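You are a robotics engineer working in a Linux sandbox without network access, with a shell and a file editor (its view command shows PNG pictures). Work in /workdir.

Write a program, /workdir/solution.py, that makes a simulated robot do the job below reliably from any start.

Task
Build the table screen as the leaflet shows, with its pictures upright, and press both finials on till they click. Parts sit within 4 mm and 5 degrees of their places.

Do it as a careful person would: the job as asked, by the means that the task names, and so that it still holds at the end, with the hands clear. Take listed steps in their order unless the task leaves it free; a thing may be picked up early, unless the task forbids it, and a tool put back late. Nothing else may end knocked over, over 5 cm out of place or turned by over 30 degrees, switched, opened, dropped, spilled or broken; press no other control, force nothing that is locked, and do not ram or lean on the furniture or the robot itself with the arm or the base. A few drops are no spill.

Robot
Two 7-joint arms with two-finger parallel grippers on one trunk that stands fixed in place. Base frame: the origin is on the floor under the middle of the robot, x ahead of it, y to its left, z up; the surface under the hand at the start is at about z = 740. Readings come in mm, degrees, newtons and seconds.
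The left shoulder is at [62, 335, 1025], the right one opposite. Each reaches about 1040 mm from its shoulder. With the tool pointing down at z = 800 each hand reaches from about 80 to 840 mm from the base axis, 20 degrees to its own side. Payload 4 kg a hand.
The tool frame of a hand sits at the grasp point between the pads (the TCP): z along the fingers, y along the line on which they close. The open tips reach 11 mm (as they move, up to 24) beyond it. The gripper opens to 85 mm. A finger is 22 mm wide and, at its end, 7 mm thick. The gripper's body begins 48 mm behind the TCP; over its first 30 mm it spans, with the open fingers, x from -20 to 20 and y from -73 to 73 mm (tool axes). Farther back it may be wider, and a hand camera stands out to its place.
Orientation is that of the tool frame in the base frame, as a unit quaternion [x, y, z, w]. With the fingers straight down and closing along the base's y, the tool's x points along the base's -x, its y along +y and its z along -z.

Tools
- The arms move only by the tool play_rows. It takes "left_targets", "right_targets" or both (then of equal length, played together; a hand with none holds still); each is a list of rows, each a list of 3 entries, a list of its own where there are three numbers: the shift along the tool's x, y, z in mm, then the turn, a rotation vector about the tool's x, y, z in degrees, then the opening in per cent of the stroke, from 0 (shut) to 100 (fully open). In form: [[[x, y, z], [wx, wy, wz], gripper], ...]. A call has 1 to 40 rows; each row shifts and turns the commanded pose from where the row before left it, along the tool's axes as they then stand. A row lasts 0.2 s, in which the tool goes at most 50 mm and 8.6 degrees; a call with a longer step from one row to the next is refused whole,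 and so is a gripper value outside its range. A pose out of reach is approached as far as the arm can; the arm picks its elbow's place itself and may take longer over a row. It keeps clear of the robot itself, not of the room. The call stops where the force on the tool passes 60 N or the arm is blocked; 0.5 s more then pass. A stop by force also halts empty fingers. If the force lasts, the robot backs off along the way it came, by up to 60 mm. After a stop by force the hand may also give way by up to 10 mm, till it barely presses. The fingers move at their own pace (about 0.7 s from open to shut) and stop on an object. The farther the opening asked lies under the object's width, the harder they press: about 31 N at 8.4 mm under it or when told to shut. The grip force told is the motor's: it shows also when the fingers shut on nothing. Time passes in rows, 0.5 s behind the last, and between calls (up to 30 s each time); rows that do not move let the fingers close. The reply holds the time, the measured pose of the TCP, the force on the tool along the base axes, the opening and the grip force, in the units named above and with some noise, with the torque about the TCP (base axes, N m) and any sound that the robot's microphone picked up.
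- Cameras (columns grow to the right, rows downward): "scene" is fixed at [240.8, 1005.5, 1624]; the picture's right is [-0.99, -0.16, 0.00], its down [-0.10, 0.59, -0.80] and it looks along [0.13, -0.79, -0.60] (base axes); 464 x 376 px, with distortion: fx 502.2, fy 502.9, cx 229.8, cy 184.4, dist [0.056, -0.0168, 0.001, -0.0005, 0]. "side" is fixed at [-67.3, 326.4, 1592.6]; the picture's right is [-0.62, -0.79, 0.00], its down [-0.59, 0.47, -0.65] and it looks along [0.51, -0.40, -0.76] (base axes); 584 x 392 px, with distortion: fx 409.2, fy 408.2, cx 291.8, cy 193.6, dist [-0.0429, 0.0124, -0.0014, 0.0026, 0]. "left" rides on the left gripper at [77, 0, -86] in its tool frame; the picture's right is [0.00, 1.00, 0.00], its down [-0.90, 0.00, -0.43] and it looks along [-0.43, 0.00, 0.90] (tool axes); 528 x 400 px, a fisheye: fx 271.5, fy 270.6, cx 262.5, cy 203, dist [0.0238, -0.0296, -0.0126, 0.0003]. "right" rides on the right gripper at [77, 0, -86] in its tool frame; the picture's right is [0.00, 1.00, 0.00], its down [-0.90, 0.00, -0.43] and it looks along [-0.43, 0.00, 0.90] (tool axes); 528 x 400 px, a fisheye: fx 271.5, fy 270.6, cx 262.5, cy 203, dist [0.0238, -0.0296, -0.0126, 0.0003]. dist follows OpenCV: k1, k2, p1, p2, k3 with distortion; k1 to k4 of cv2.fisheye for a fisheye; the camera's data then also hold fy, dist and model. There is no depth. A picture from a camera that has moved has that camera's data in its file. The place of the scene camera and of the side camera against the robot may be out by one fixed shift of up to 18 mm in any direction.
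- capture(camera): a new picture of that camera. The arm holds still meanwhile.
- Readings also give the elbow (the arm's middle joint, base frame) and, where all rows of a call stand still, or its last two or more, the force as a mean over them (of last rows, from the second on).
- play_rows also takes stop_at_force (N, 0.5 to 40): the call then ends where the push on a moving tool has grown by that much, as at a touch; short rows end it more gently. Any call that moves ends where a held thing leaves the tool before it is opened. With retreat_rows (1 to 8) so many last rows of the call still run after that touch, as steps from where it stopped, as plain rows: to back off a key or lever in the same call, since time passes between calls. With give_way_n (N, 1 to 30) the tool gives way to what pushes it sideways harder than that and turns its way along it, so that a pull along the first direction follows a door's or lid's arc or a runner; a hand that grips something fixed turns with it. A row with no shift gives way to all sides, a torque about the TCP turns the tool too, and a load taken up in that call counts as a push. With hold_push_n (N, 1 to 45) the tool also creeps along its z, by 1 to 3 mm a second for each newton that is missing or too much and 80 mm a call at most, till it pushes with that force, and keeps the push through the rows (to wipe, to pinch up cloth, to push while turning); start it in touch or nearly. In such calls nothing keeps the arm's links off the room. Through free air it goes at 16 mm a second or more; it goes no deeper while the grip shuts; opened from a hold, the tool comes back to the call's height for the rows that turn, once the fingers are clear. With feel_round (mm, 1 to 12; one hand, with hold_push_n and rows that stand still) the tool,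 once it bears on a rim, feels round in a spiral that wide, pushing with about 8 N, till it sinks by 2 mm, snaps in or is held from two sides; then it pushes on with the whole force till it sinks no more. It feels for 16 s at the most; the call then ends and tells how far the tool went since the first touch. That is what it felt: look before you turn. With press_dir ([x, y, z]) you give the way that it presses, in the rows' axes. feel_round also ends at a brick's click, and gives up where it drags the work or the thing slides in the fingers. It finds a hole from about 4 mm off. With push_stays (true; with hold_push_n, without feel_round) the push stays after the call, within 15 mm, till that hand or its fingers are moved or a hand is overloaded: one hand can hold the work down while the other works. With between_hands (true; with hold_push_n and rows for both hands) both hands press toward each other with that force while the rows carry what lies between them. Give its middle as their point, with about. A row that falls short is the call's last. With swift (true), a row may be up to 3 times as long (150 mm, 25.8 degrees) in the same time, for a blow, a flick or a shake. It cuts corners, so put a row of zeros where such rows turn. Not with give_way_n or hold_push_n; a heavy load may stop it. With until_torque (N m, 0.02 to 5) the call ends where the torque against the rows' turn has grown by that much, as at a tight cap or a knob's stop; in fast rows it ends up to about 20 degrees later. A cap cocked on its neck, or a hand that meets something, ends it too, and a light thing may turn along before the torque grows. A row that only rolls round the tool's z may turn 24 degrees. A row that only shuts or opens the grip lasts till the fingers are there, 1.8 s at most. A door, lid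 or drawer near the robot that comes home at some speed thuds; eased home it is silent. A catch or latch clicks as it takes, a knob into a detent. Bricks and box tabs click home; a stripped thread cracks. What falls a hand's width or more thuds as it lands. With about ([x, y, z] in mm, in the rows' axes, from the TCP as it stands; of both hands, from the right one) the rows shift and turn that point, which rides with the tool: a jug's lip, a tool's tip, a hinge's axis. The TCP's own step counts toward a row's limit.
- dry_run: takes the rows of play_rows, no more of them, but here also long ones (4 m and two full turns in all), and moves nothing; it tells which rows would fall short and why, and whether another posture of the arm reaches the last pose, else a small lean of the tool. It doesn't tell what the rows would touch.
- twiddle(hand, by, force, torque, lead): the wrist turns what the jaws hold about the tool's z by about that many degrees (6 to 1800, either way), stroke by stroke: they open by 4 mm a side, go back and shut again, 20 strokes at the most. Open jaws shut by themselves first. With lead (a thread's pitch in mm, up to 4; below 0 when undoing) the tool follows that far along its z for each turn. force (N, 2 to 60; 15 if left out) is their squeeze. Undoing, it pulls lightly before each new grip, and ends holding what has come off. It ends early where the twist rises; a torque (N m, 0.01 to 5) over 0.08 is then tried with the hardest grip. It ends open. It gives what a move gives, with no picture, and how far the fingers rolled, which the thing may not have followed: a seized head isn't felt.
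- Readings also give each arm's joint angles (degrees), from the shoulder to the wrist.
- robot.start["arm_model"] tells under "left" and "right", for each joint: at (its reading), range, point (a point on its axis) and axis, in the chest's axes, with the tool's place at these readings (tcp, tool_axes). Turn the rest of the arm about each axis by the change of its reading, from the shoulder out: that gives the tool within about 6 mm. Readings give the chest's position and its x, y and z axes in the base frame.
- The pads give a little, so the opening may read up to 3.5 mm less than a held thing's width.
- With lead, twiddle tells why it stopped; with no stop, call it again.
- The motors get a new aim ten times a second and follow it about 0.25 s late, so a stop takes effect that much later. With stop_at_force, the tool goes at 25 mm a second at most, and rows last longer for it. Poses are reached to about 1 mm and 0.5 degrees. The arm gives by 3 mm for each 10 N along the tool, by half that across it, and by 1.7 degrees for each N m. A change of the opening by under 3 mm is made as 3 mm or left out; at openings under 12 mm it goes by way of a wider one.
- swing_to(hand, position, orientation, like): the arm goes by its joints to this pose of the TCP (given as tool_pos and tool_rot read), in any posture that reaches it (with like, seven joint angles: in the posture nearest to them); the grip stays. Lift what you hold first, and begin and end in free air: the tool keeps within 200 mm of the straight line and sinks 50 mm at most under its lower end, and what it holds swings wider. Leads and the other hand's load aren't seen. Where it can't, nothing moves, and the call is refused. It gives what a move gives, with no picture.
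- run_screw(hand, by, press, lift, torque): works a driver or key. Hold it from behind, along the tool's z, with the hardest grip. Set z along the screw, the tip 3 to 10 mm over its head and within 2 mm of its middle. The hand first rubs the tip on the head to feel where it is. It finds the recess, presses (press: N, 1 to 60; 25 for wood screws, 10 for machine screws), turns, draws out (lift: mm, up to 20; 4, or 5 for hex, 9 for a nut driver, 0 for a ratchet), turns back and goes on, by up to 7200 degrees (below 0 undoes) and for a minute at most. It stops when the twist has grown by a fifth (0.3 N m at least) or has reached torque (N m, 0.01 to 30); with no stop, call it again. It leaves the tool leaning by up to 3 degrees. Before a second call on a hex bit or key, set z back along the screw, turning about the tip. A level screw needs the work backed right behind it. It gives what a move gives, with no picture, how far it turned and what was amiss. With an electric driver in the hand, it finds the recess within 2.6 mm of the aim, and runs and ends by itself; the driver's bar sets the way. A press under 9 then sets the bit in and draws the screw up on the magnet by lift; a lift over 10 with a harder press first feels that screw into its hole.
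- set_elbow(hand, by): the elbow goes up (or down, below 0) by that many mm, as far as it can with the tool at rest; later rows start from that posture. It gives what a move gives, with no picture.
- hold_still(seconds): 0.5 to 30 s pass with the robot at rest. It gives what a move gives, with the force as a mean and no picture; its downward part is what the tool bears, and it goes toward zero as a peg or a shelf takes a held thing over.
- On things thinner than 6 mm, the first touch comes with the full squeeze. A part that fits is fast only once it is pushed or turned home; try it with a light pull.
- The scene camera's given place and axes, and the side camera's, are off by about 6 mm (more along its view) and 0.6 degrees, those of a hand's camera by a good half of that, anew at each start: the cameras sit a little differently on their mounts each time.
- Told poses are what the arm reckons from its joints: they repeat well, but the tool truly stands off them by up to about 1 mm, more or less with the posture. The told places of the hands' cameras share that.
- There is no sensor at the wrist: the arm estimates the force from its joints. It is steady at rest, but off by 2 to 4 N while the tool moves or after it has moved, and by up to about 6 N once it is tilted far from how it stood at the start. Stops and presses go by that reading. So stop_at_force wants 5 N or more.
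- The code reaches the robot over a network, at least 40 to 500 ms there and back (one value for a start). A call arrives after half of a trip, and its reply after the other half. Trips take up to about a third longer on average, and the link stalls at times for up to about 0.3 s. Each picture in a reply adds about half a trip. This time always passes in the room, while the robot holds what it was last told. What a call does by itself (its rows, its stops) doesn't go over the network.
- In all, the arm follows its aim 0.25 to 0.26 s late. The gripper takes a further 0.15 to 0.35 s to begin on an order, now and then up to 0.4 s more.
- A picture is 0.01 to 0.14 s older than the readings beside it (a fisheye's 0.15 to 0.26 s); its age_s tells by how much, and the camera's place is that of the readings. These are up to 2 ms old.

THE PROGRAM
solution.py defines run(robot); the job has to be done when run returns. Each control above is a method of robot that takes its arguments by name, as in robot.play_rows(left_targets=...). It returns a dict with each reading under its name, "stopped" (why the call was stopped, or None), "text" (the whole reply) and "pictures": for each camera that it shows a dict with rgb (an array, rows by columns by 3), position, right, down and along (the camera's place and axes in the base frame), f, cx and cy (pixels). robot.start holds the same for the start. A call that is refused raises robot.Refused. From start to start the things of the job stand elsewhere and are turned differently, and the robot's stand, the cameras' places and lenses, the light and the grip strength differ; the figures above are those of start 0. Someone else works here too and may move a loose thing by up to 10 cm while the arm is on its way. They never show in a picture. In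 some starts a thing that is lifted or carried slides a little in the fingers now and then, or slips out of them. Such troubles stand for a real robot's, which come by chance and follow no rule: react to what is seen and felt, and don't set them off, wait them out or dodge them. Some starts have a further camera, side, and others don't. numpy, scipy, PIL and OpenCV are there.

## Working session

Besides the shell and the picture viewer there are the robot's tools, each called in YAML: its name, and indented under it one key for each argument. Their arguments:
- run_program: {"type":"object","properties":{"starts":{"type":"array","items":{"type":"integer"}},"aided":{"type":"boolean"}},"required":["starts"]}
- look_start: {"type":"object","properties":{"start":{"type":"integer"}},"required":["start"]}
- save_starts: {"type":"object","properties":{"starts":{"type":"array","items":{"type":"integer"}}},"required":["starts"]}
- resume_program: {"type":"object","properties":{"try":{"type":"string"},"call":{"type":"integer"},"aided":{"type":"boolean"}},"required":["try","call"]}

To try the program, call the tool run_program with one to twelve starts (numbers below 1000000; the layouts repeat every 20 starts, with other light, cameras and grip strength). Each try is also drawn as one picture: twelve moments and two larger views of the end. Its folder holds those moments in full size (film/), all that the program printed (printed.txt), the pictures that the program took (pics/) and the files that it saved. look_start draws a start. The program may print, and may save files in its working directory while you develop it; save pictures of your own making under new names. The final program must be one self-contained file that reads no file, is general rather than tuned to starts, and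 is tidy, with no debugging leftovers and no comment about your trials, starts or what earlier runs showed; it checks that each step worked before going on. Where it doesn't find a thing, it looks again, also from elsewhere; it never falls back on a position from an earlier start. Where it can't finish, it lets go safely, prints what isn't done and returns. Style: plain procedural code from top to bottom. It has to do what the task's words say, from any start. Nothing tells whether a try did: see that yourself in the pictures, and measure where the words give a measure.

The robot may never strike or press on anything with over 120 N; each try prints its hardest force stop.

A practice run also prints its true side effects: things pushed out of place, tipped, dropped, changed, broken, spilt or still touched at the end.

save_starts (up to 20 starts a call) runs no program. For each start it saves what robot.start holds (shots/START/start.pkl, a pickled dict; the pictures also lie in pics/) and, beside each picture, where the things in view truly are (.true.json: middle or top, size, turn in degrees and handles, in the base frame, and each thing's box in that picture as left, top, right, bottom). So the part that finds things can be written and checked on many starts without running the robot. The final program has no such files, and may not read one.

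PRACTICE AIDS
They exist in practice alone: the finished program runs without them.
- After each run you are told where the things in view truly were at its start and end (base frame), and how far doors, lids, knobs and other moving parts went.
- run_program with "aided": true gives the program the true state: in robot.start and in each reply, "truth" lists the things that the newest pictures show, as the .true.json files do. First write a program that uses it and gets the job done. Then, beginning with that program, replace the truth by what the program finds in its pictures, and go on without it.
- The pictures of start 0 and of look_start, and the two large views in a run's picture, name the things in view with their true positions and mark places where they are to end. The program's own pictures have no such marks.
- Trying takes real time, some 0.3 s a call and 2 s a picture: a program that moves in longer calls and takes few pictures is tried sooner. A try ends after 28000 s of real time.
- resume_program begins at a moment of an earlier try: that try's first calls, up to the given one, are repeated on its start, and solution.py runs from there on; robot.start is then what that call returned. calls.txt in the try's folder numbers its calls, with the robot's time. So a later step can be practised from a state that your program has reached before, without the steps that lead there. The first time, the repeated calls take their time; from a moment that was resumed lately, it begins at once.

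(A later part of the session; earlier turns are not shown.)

View /workdir/v/a.png

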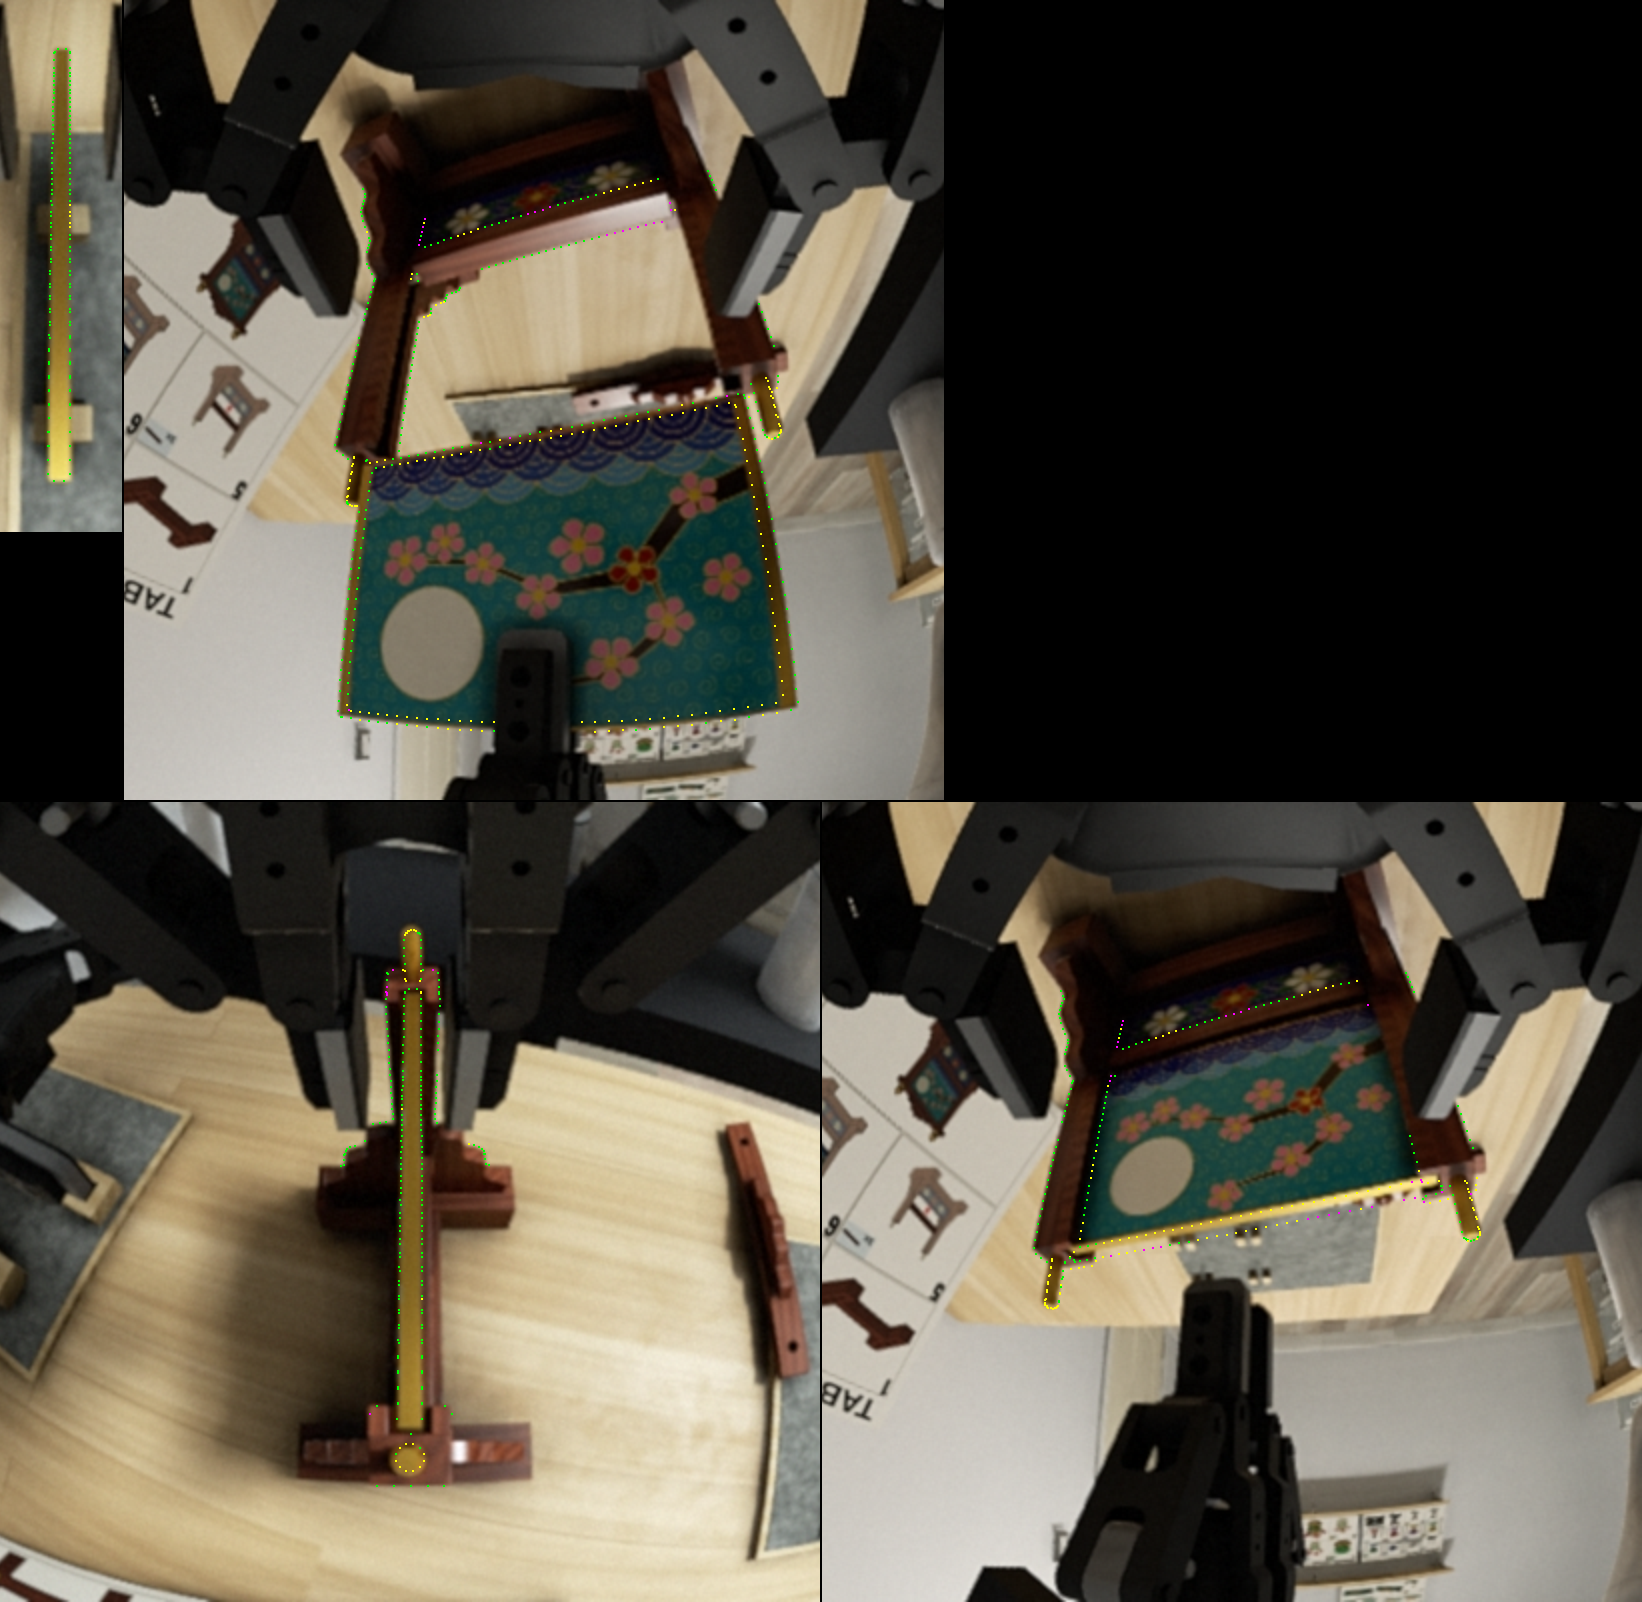

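```bash
cd /workdir && cp -r src /tmp/src_012 && python - <<'E'
def sub(f,a,b,n=1):
    s=open(f).read(); assert s.count(a)>=1,(f,a); open(f,'w').write(s.replace(a,b) if n==0 else s.replace(a,b,n))
def between(f,a,b,new):
    s=open(f).read(); i=s.index(a); j=s.index(b,i); open(f,'w').write(s[:i]+new+s[j:])
A,C,D,E,F=('src/'+n for n in('a_shapes.py','c_motion.py','d_finding.py','e_grasping.py','f_building.py'))
sub(A,"box((-72, 72), (-3.05, 3.05), (3, height - 3), ENAMEL)","box((-71.7, 71.7), (-3.05, 3.05), (0.1, height - 0.1), ENAMEL)")
sub(A,'''shape([lathed([(9, 0), (9, 12)], BRASS),
                     lathed([(6.3, 12), (8.9, 16.5), (9, 19), (7.5, 22), (0.6, 29)], BRASS)], 2.0)''','''shape([lathed([(9, 0), (9, 12)], BRASS), lathed([(3.5, -0.05), (3.5, 1)], DARK),
                     lathed([(6.3, 12), (8.9, 16.5), (9.1, 19), (7.6, 22), (0.8, 29)], BRASS)], 2.0)''')
sub(A,'"finial": [turn(y=90), turn()]','"finial": [turn(y=89), turn()]')
between(C,'def move(robot','def go(robot','''def move(robot, hand, goal, pace=30.0, **options):
    """Goes straight to a pose, by at most pace mm a row. Gives the last reply.

    The robot keeps one decimal of each row, so every row makes up for what the ones before have lost."""
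    arm, start = arms[hand], arms[hand]["aim"]
    goal = shift(*arm["bias"]) @ goal
    distance, angle = gap(start, goal)
    poses = line(start, goal, int(max(distance / pace, angle / 6)) + 1)
    for first in range(0, len(poses), 40):
        rows = []
        for pose in poses[first:first + 40]:
            step = step_between(arm["aim"], pose).round(1)
            arm["aim"] = arm["aim"] @ nudge(step)
            rows.append([step[:3].tolist(), step[3:].tolist(), min(100.0, arm["opening"] / 0.85)])
        reply = after_move(hand, robot.play_rows(**{hand + "_targets": rows}, **options))
        if reply["stopped"]:
            if "row's line" in reply["stopped"]:
                arm["aim"] = min(line(start, goal, 200), key=lambda pose: gap(pose, arm["pose"])[0])
            break
    return reply


''')
sub(C,'''    return all(clearance_along(hand, [forward(hand, joints)[0]], others) > 18
               and all''','''    sags = (0, -15) if arms[hand]["held"] else (0,)
    return all(clearance_along(hand, [shift(z=sag) @ forward(hand, joints)[0] for sag in sags], others) > 18
               and all''')
sub(C,'''    """Goes to a pose if there is a clear way. Tells whether it went."""
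''','''    """Goes to a pose if there is a clear way. Tells whether it went."""
    if is_close_by(hand, goal, then):
        go(robot, hand, goal, 15)
        return True
''')
sub(C,'def travel(robot','''def is_close_by(hand, goal, then):
    """Whether a short straight move leads to a pose, in a posture that suits the poses to follow."""
    distance, angle = gap(aimed(hand), goal)
    others = obstacles(hand)
    joints = slide(hand, arms[hand]["joints"], aimed(hand), goal, others, 12) if distance < 80 and angle < 30 else None
    return joints is not None and all(comfortable(hand, solve(hand, pose, joints), others) for pose in (goal, *then))


def travel(robot''')
between(D,'def looseness','def nearest_views','''def looseness(item, may_tilt=True):
    """A pivot in the item's middle and how far the item may be from its supposed pose."""
    if not may_tilt:
        return shift(*middle_of(item)), ON_TABLE
    pivot = item["pose"] @ shift(*item["shape"]["middle"])
    return pivot, np.array([3, 3, 3, 8, 8, 0] if item["kind"] == "finial" else [4, 4, 4, 3, 6, 6.0])


''')
between(D,'def best_match','def calibrate','''def best_match(kind, views, guesses, riders=()):
    """Fits a thing, with the parts that ride on it, from each guess. Gives the best, or None if it is poor.

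    A part is taken to have tilted or risen from its guess only if that fits clearly better."""
    best, best_share = None, MATCH if kind in RESTS or kind == "base" else 0.25
    for pose, may_tilt in product(guesses, (False, True)[:1 + (kind in RESTS)]):
        item = thing(kind, pose)
        items = [item] + [thing(part, pose @ seat) for part, seat in riders]
        near = nearest_views(views, middle_of(item))
        if near:
            shares = fit(near, items, scene, [(items, *looseness(item, may_tilt))])
            item["share"] = (shares[0] + np.mean(shares[1:] or shares)) / 2 - 0.07 * may_tilt
            if kind == "middle rail" and abs(item["pose"][2, 2]) < 0.7:
                item["share"] -= 0.08
            if item["share"] > best_share and not any(
                    distance_to(other, middle_of(item)) < 0 for other in scene if other["kind"] in RESTS):
                best, best_share = item, item["share"]
    return best


''')
sub(D,"MATCH = 0.42\nSURE_MATCH = 0.55","MATCH = 0.38\nSURE_MATCH = 0.52")
sub(E,"for z in (14.5, 18, 12.5)]","for z in (18, 15.5)]")
sub(E,'''    "narrow panel": [((0, 0, 34), Y, [-Z], 6, (5,), LEANS)]''','''    "narrow panel": [((0, 0, 30), Y, [-Z], 6, (6, 1), LEANS)]''')
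between(E,'def end_for_end','def close_on','''def turned_about_middle(item, rotation):
    """The change of pose that turns a part about its own middle."""
    middle = item["shape"]["middle"]
    return shift(*middle) @ rotation @ shift(*-middle)


def variants(item, pose):
    """A finial may also lie the other way round, or lean on an edge."""
    if item["kind"] != "finial" or pose[2, 2] > 0.9:
        return [pose]
    level = frame(pose[:3, 3], pose[:3, 2], UP)
    return [pose] + [level @ turned_about_middle(item, turn(x=angle)) for angle in (180, 32, -32, 148, -148)]


def find_again(item, views, guesses, least):
    """Fits a loose part anew. Tells how far it is from where it was supposed to be; infinite if it is not found."""
    supposed = item["pose"]
    scene[:] = things_about(item)
    found = best_match(item["kind"], views, guesses())
    scene.append(item)
    if not found or found["share"] < least:
        return np.inf, np.inf
    item["pose"] = likest(found, supposed)
    return gap(*(pose @ shift(*item["shape"]["middle"]) for pose in (supposed, item["pose"])))


def look_closely(robot, hand, item):
    return find_again(item, look(robot, hand), lambda: [item["pose"]], 0.45)


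def viewpoints(item):
    """Hands with three poses each from which they see a loose part close below them."""
    middle, others = middle_of(item), things_about(item)
    for height, hand, yaw in product((75, 120, 190, 280), hands_for(item), (0, 45, -45, 90, -90, 135, -135, 180)):
        above = tool_at(*middle + height * UP, yaw)
        poses = [above, above @ shift(-77, 65), above @ shift(-77, -65)]
        eyes = [(pose @ inverse(arms[hand]["fingers"]))[:3, 3] for pose in poses]
        if (clearance_along(hand, poses + line(*poses[1:], 3), others) > 20 and strain(hand, poses, others) < 4 and all(
                cast(eye, unit(middle - eye)[None], others)[0][0] > np.linalg.norm(middle - eye) - 10 for eye in eyes)):
            yield hand, poses


def look_around(robot, item):
    """Finds a loose part anew from three sides, with no trust in how it was thought to lie."""
    def guesses():
        poses = search(item["kind"], views, around(item, 130), 5)
        return [item["pose"]] + [one for pose in poses[:1] for one in variants(item, pose)] + poses[1:]

    hand, poses = next(viewpoints(item), (None, None))
    if hand is None:
        return
    reach(robot, hand, poses[0], poses[1:])
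    views = []
    for pose in poses:
        go(robot, hand, pose)
        views += look(robot, hand)
    if find_again(item, views, guesses, MATCH)[0] == np.inf:
        raise Trouble(f"the {item['kind']} is no longer where it was")


def let_go(robot, hand, opening=None, rise=0):
    """Opens a little, rises if asked to, and draws back along the fingers."""
    arm = arms[hand]
    arm["held"] = None
    set_opening(robot, hand, opening or min(85.0, arm["width"] + 12))
    go(robot, hand, shift(z=rise) @ aimed(hand), 4)
    move(robot, hand, aimed(hand) @ shift(z=-STAND_OFF), 8, stop_at_force=10)


''')
sub(E,'def around(item, margin):','''def hands_for(item):
    return HANDS if middle_of(item)[1] > 0 else HANDS[::-1]


def around(item, margin):''')
sub(E,'''    arm["held"], arm["grip"] = item, inverse(grasp["pose"])''','''    arm["held"], arm["grip"], arm["first grip"] = item, inverse(grasp["pose"]), inverse(grasp["pose"])''')
between(E,'def pick_up','def places_to_lay','''def pick_up(robot, item, choose):
    """Takes a part with the hand and the grasp that choose() gives, chosen anew if it lies otherwise than thought."""
    kind = item["kind"]
    unsure = kind in ("finial", "middle rail")
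    for _ in range(5):
        if unsure:
            look_around(robot, item)
        hand, grasp, opening = choose()
        pose = grasp_pose(item, grasp)
        set_opening(robot, hand, opening)
        reach(robot, hand, way_in(pose)[-1], [pose, shift(z=STAND_OFF) @ pose])
        distance, angle = look_closely(robot, hand, item)
        unsure = distance > 8 or angle > 15
        if unsure and any(kind == part for slots in RACKS.values() for part, _ in slots):
            raise Trouble(f"the {kind} is no longer where it was")
        room = not unsure and room_to_take(hand, item, grasp)
        if room:
            pose = grasp_pose(item, grasp)
            if room[0] < opening:
                set_opening(robot, hand, room[0])
            go(robot, hand, pose @ shift(z=10 - STAND_OFF), 10)
            close_on(robot, hand, item, grasp, pose)
            if move(robot, hand, shift(z=55) @ pose, 5, stop_at_force=20)["stopped"]:
                move(robot, hand, pose, 2, stop_at_force=6)
                let_go(robot, hand, opening)
                raise Trouble(f"the {kind} did not come up with the hand")
            return hand, grasp
    raise Trouble(f"the {kind} could not be made out")


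''')
between(F,'# The heights over its seat','def way_to_seat','''# The heights over its seat at which each part is first lined up, and at which it meets its counterpart.
ARRIVAL = {"brace": 52, "post": 115, "narrow panel": 197, "middle rail": 157, "plum panel": 143, "top rail": 60, "finial": 42}
MOUTH = {"brace": 13.7, "post": 19.7, "narrow panel": 160, "middle rail": 120, "plum panel": 106, "top rail": 22.5, "finial": 10.5}
# The hand cannot follow these two all the way between the posts; they slide the rest down their grooves.
SLIDES_DOWN = {"narrow panel": 50, "middle rail": 35}
# How far a part may be from its supposed pose between the pads, and in its seat.
IN_THE_FINGERS = np.array([3, 0.2, 3, 0.3, 5, 0.2])
IN_ITS_SEAT = np.array([0.5, 0.5, 0.3, 0.6, 0.6, 0.5])
BETWEEN_CAMERAS = np.array([0.8, 0.8, 0.8, 0.08, 0.08, 0.08])
PADS = shift(z=14)


def lowest_lift(kind, pose, width, others):
    """How near to its seat the hand can bring a part without touching anything, or None if not near enough."""
    def free(lift):
        return all(clearance(hand_at(shift(z=lift) @ pose, opening), others) > (4 if kind in SLIDES_DOWN else 2.5)
                   for opening in (width + 12, width))

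    lowest = SLIDES_DOWN.get(kind, 0)
    if not all(free(lowest + more) for more in (0, 10, 20)):
        return None
    for step in (8, 2):
        while lowest >= step and free(lowest - step):
            lowest -= step
    return lowest


''')
sub(F,"shift(z=LIFTS[kind][0]) @ pose, *way_in","shift(z=ARRIVAL[kind]) @ pose, *way_in")
sub(F,'''    hands = HANDS if middle_of(item)[1] > 0 else HANDS[::-1]
    return [(grasp["cost"] + extra, hand, grasp) for extra, hand in zip((0, 4), hands) for grasp in grasps(item["kind"])]''','''    return [(grasp["cost"] + extra, hand, grasp)
            for extra, hand in zip((0, 4), hands_for(item)) for grasp in grasps(item["kind"])]''')
between(F,'def measure(robot','def meeting_poses','''def fit_frame(views, item=None, freedom=None):
    """Fits the base, the parts on it with their play, the second camera and maybe one more part."""
    base, parts = the_base(), seated()
    base["pose"] = shift(*base["pose"][:3, 3]) @ turn(z=heading(base["pose"][:3, 0]))
    for part in parts:
        part["pose"] = base["pose"] @ part["seat"]
    freedoms = [([part], None, IN_ITS_SEAT) for part in parts] + [([item], *freedom)] * bool(item) if item else [
        ([part], None, IN_ITS_SEAT) for part in parts]
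    freedoms += [([base] + parts, base["pose"], [2, 2, 0.4, 0.05, 0.05, 1]), (views[1:], None, BETWEEN_CAMERAS)]
    return fit(views, [base] + parts + ([item] if item else []), scene + [view["gripper"] for view in views], freedoms,
               ((3, 2, 2),) if item else ((8, 5, 3), (3, 2, 2)))


def look_at_frame(robot, hand):
    """Both hands' views, with the base and its parts found in them as this hand's camera sees the world."""
    views = look(robot, hand, OTHER[hand])
    for _ in range(2):
        supposed, shares = the_base()["pose"], fit_frame(views)
        if max(shares[0], np.mean(shares)) > 0.35:
            return views
        the_base()["pose"] = supposed
        if not find_base([corrected(view) for view in views], around(the_base(), 260)):
            break
    raise Trouble("the base is not where it was")


def best_of(views, item, guesses, freedom):
    """Fits a part from each guess and leaves it at the best; the first guess is favoured. Gives the share met."""
    results = []
    for number, pose in enumerate(guesses):
        item["pose"] = pose
        share = fit(views, [item], scene + [view["gripper"] for view in views], [([item], *freedom)], ((8, 5, 3), (3, 2)))[0]
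        results.append((share - 0.02 * (number > 0), item["pose"]))
    share, item["pose"] = max(results, key=lambda result: result[0])
    return share


def between_pads(hand, pose):
    """The pose nearest to this one that a part can take by sliding and turning between the pads."""
    pads, first = where(hand) @ PADS, inverse(PADS) @ arms[hand]["first grip"]
    return pads @ nudge(step_between(pads, pose @ inverse(first)) * [1, 0, 1, 0, 1, 0]) @ first


def measure_in_hand(robot, hand, item):
    """Learns where the frame is and how the part sits in the fingers. Tells whether that is much as supposed."""
    views, arm = look_at_frame(robot, hand), arms[hand]
    pads, supposed = where(hand) @ PADS, between_pads(hand, where(hand) @ arm["grip"])
    for angles in ((0,), (0, 10, -10, 22, -22)):
        guesses = [pads @ shift(z=down) @ turn(y=angle) @ inverse(pads) @ supposed
                   for down in (0, 7, 14, 21, 28, -7) for angle in angles]
        share = best_of(views, item, guesses, (pads, IN_THE_FINGERS))
        if share > 0.6:
            break
    if share < 0.3:
        item["pose"] = supposed
        raise Trouble(f"the {item['kind']} cannot be made out in the hand")
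    item["pose"] = between_pads(hand, item["pose"])
    fit_frame(views, item, (pads, IN_THE_FINGERS))
    arm["grip"] = inverse(where(hand)) @ item["pose"]
    distance, angle = gap(inverse(supposed) @ pads, inverse(item["pose"]) @ pads)
    return distance < 7 and angle < 10


def over_seat(seat, lift):
    """The pose of a part so high over its seat. What goes between or onto the posts follows their lean."""
    base, posts = the_base()["pose"], [part for part in seated() if part["kind"] == "post"]
    if len(posts) < 2:
        return shift(z=lift) @ base @ seat
    level = min(seat[2, 3] + lift - 33, 180) * UP
    due = np.array([carry(post["seat"], level) for post in posts])
    lean = np.array([carry(inverse(base) @ post["pose"], level) for post in posts]) - due
    slope = (lean[1] - lean[0]) / (due[1, 0] - due[0, 0])
    x, y, _ = lean.mean(0) + slope * seat[0, 3] + seat[:3, 3]
    return base @ shift(x, y, lift) @ turn(z=np.degrees(slope[1])) @ shift(-seat[0, 3]) @ seat


def tool_over(hand, seat, lift, aside=np.eye(4)):
    return over_seat(seat, lift) @ aside @ inverse(arms[hand]["grip"])


def misfit(item, pose):
    """How far the part's foot is from that of a pose, across and upward, and by what angle it is turned."""
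    offset = item["pose"][:3, 3] - pose[:3, 3]
    angle = np.degrees(np.arccos(min(1.0, item["pose"][2, 2]))) if item["kind"] == "finial" else gap(item["pose"], pose)[1]
    return np.linalg.norm(offset[:2]), offset[2], angle


def half_length(item):
    return 80 if item["shape"]["half"][0] > 50 else 8


def height_left(item, seat):
    """How far the higher end of the part's foot is over its seat."""
    return misfit(item, the_base()["pose"] @ seat)[1] + half_length(item) * abs(item["pose"][2, 0])


def line_up(robot, hand, item, seat, lift, aside=np.eye(4)):
    """Holds the part over its seat and corrects the hand till the pictures show it there."""
    for _ in range(4):
        if not measure_in_hand(robot, hand, item):
            raise Trouble(f"the {item['kind']} has slid in the fingers")
        across, up, angle = misfit(item, over_seat(seat, lift))
        if across > 20:
            raise Trouble("the base has been moved")
        go(robot, hand, tool_over(hand, seat, lift, aside), 4, stop_at_force=10)
        if across < 3 and abs(up) < 4 and angle < (5 if item["kind"] == "finial" else 2):
            return
    raise Trouble(f"the {item['kind']} does not line up")


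def enter(robot, hand, item, seat):
    """Lowers the part a little way into its counterpart. Where it meets the rim, it tries again beside, in a spiral."""
    kind, mouth = item["kind"], MOUTH[item["kind"]]
    for attempt in range(16):
        radius = 0.6 * np.sqrt(max(0, attempt - 1))
        twist = min(1.5, np.degrees(radius / half_length(item))) * np.sin(1.7 * attempt)
        aside = shift(*carry(turn(z=137.5 * attempt), radius * X)) @ turn(z=twist)
        line_up(robot, hand, item, seat, mouth + 6, aside)
        move(robot, hand, tool_over(hand, seat, mouth - 6, aside), 1.5, stop_at_force=7)
        if height_left(item, seat) < mouth - 3:
            measure_in_hand(robot, hand, item)
            if height_left(item, seat) < mouth - 3:
                return
        go(robot, hand, shift(z=max(8, mouth + 6 - misfit(item, over_seat(seat, 0))[1] + half_length(item) * abs(
            item["pose"][2, 0]))) @ aimed(hand), 3)
    raise Trouble(f"the {kind} does not find its way in")


def slide_home(robot, hand, item, seat, drop):
    for force in (8, 14, 20):
        move(robot, hand, tool_over(hand, seat, drop or -1.5), 2, stop_at_force=force)
        if height_left(item, seat) < drop + 2.5:
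            return
        measure_in_hand(robot, hand, item)


def clicked():
    return any("snap" in sound or "click" in sound for sound in sounds[-1:])


def press_till_click(robot, hand, item, seat):
    for _ in range(3):
        move(robot, hand, tool_over(hand, seat, -7), 0.7, stop_at_force=35)
        if clicked():
            return
        measure_in_hand(robot, hand, item)
        if height_left(item, seat) < 1:
            return
    raise Trouble("the finial does not click")


def sits_in(item, seat):
    place = the_base()["pose"] @ seat
    across, up, angle = misfit(dict(item, pose=likest(item, place)), place)
    return across < 3.5 and -6 < up < 3 and angle < (8 if item["kind"] == "finial" else 4)


def check_seat(robot, hand, item, seat):
    item["pose"] = the_base()["pose"] @ seat
    views = look_at_frame(robot, hand)
    place = the_base()["pose"] @ seat
    share = best_of(views, item, [shift(z=up) @ place for up in (0, 8, 16, 24)], (place, [1, 1, 3, 1, 1.5, 1]))
    if share < 0.25 or not sits_in(item, seat):
        raise Trouble(f"the {item['kind']} does not sit in its place")
    item["seat"], item["pose"] = seat, place


def seat_part(robot, hand, item, seat, drop):
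    """Takes the held part to its seat, puts it in, lets go and looks whether it sits."""
    kind = item["kind"]
    coming = way_in(tool_over(hand, seat, drop))[::4]
    reach(robot, hand, tool_over(hand, seat, ARRIVAL[kind]), coming)
    watch(robot, OTHER[hand], item, over_seat(seat, MOUTH[kind] + (55 if kind == "post" else 10))[:3, 3], coming)
    sounds.clear()
    try:
        for lift, following in ((ARRIVAL[kind], 69), (69, MOUTH[kind] + 6)) if kind == "post" else (
                (ARRIVAL[kind], MOUTH[kind] + 6),):
            line_up(robot, hand, item, seat, lift)
            go(robot, hand, tool_over(hand, seat, following), 3, stop_at_force=8)
        enter(robot, hand, item, seat)
        if kind == "finial":
            press_till_click(robot, hand, item, seat)
        else:
            slide_home(robot, hand, item, seat, drop)
    except Trouble:
        if arms[hand]["held"] and height_left(item, seat) < ARRIVAL[kind]:
            move(robot, hand, shift(z=ARRIVAL[kind] - height_left(item, seat)) @ aimed(hand), 3, stop_at_force=10)
        raise
    let_go(robot, hand, rise=12)
    check_seat(robot, hand, item, seat)


''')
sub(F,'''    freedoms = [([part], None, IN_ITS_SEAT) for part in parts] + [([item], *freedom)] * bool(item) if item else [
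        ([part], None, IN_ITS_SEAT) for part in parts]
''','''    freedoms = [([part], None, IN_ITS_SEAT) for part in parts] + ([([item], *freedom)] if item else [])
''')
sub(F,'''([item], where(giver) @ shift(z=14), IN_THE_FINGERS * [1, 2, 1, 3, 1, 3]),
                    (views[1:], None, [0.8, 0.8, 0.8, 0.08, 0.08, 0.08])])''','''([item], where(giver) @ PADS, [3, 1.2, 3, 3, 5, 3]), (views[1:], None, BETWEEN_CAMERAS)])''')
R='tools/rec.py'
sub(R,"_wrap('measure', _after_item('meas'));","_wrap('measure_in_hand', _after_item('meas')); _wrap('check_seat', _after_item('seat')); _wrap('look_around', lambda r, old, item: _after_item('around')(0, [0] + old, '-', item));")
sub(R,"'| base', _err(the_base()) if tag == 'meas' else '')","('| base ' + _err(the_base()) + ''.join(' p' + str(np.round(carry(inverse(the_base()['pose']) @ p['pose'], 175 * UP) - carry(p['seat'], 175 * UP), 1)[:2]) for p in seated() if p['kind'] == 'post')) if tag in ('meas', 'seat') else '')")
sub(R,"np.round(r if r is not None else 0, 2), round(item.get('share', 0), 2), 'd'","np.round(r if r is not None else 0, 2), round(_R.share, 2), 'd'")
sub(R,"s.truth = []; s.t = 0","s.truth = []; s.t = 0; s.share = 0")
sub(R,"_wrap('survey',","""_bo, _bm = best_of, best_match
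def best_of(*a): _R.share = _bo(*a); return _R.share
def best_match(*a):
    r = _bm(*a); _R.share = r['share'] if r else 0; return r
_wrap('survey',""")
E
grep -n "LIFTS\|end_for_end\|move_base" src/*.py; tools/build.sh; cat tools/mock.py | head -80
```

```text
1839 solution.py
"""kinematic mock: no pictures, perception stubbed by the recorded scene"""
import sys; sys.path.insert(0,'/workdir/tools')
from dbg import *
from scipy.spatial.transform import Rotation as Ro
class Mock:
    class Refused(Exception): pass
    def __init__(s,m,st):
        s.m=m; s.start=st; m.set_up_arms(st); s.n=0; s.t=0; s.calls=[]
        s.a={h:dict(pose=a['pose'],q=a['joints'],w=85.) for h,a in m.arms.items()}; s.width=None
    def reply(s):
        r={'stopped':None,'text':'heard: snap'}; s.n+=1
        for h,a in s.a.items(): r.update({h+'_tool_pos':a['pose'][:3,3],h+'_tool_rot':Ro.from_matrix(a['pose'][:3,:3]).as_quat(),h+'_joint angles':a['q'],h+'_gripper_width':a['w'],h+'_ft_force':np.zeros(3)})
        return r
    def play_rows(s,**k):
        for h,a in s.a.items():
            for row in k.get(h+'_targets',[]):
                assert np.linalg.norm(row[0])<=50 and np.linalg.norm(row[1])<=8.6 and 0<=row[2]<=100
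                a['pose']=a['pose']@s.m.nudge(row[0]+row[1]); q=s.m.solve(h,a['pose'],a['q']); s.t+=.2
                if q is None or abs(q-a['q']).max()>60 or (abs(q)>s.m.arms[h]['range'][:,1]).any(): print('      !!IK trouble',h,q,a['q'])
                if q is not None: a['q']=q
                if row[2]>0: a['w']=row[2]*.85
                elif s.width: a['w']=s.width; s.width=None
        s.t+=.8; return s.reply()
    def swing_to(s,hand,position,orientation,like):
        a=s.a[hand]; T=s.m.shift(*position); T[:3,:3]=Ro.from_quat(orientation).as_matrix(); s.t+=1+abs(a['q']-like).max()/22
        a['pose']=T; a['q']=np.array(like); s.calls.append((hand,np.round(position),np.round(like))); return s.reply()
    def hold_still(s,seconds): s.t+=1; return s.reply()
def scene_of(m,s):
    if os.path.exists(f'/workdir/v/scene{s}.pkl') and s not in(8,17): S=pickle.load(open(f'/workdir/v/scene{s}.pkl','rb'))[0]
    else: S=[]
    L=pickle.load(open(rundir(s)+'/log.pkl','rb')); truth={}
    for t in L[0][2]['truth']+[t for e in L[1:] if isinstance(e[2],dict) for t in e[2].get('truth',[])]:
        if all(np.linalg.norm(np.subtract(t['centre'],o['centre']))>15 for o in truth.get(t['name'],[])): truth.setdefault(t['name'],[]).append(t)
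    sh,tu=m.shift,m.turn; out=[]
    def flat(t,off): return sh(*t['centre'][:2],740)@tu(z=t['yaw']+off)
    out.append(('base',flat(truth['screen base'][0],0)))
    out+=[x for x in S if x[0]=='leaflet'] or [('leaflet',flat(truth['screen leaflet'][0],90))]
    for k in m.RACKS:
        P=flat(truth[k][0],90); out.append((k,P)); out+=[(p,P@x) for p,x in m.RACKS[k]]
    t=truth['middle rail'][0]; out.append(('middle rail',sh(*t['centre'])@tu(z=t['yaw'])@tu(x=t['tilt'])@sh(z=-7)))
    t=truth['top rail'][0]; out+=[x for x in S if x[0]=='top rail'] or [('top rail',sh(*t['centre'])@tu(z=t['yaw'])@tu(x=t['tilt'])@sh(z=-18))]
    for t in truth['brass finial']: out.append(('finial',sh(*t['centre'])@tu(z=t['yaw']+(90 if t['tilt']!=90 else 0))@tu(y=90)@sh(z=-14.5)))
    return L[0][2],out
def trial(s,edit=None,verbose=False):
    m=module(); st,S=scene_of(m,s); r=Mock(m,st)
    if edit: S=edit(m,S)
    def rec(views):
        if not m.of_kind('base'): m.scene.extend(m.thing(*x) for x in S)
    m.fit=lambda *a,**k:[1]; m.find_base=lambda *a:True; m.recognise=rec; m.look=lambda robot,*h:[robot.hold_still(.5)][:0]; m.look_closely=lambda *a:(0,0); m.measure=lambda *a,**k:1
    co=m.close_on
    def close_on(robot,hand,item,grasp,*a): r.width=grasp['width']; return co(robot,hand,item,grasp,*a)
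    m.close_on=close_on; sp=m.seat_part; info=[]
    def seat_part(robot,hand,item,seat,drop):
        t=time.time(); n=len(r.calls); g=m.inverse(m.arms[hand]['grip']); sp(robot,hand,item,seat,drop)
        info.append(f"{item['kind'][:3]}:{hand[0]}{np.degrees(np.arccos(-g[2,2])):.0f}/{len(r.calls)-n}")
    m.seat_part=seat_part
    for nm in('hand_over','lay_down'):
        def w(*a,f=getattr(m,nm),nm=nm): o=f(*a); info.append(nm.upper()+str(o or '')); return o
        setattr(m,nm,w)
    if not verbose: m.print=lambda *a,**k:None if str(a[0]).startswith(('The screen',)) else print('    ',*a)
    if os.environ.get('FIRST'):
        def pr(*a):
            if str(a[0]).startswith('Trying'): raise KeyboardInterrupt(a[0])
        m.print=pr
    t=time.time()
    try: m.run(r); res='ok'
    except (m.Trouble,KeyboardInterrupt) as e: res=str(e)
    print(s,res,'cpu',round(time.time()-t),'sim',round(r.t),'calls',r.n,'swings',len(r.calls),' '.join(info),flush=True); return m,r
if __name__=='__main__':
    for s in map(int,sys.argv[1:]): trial(s)
```

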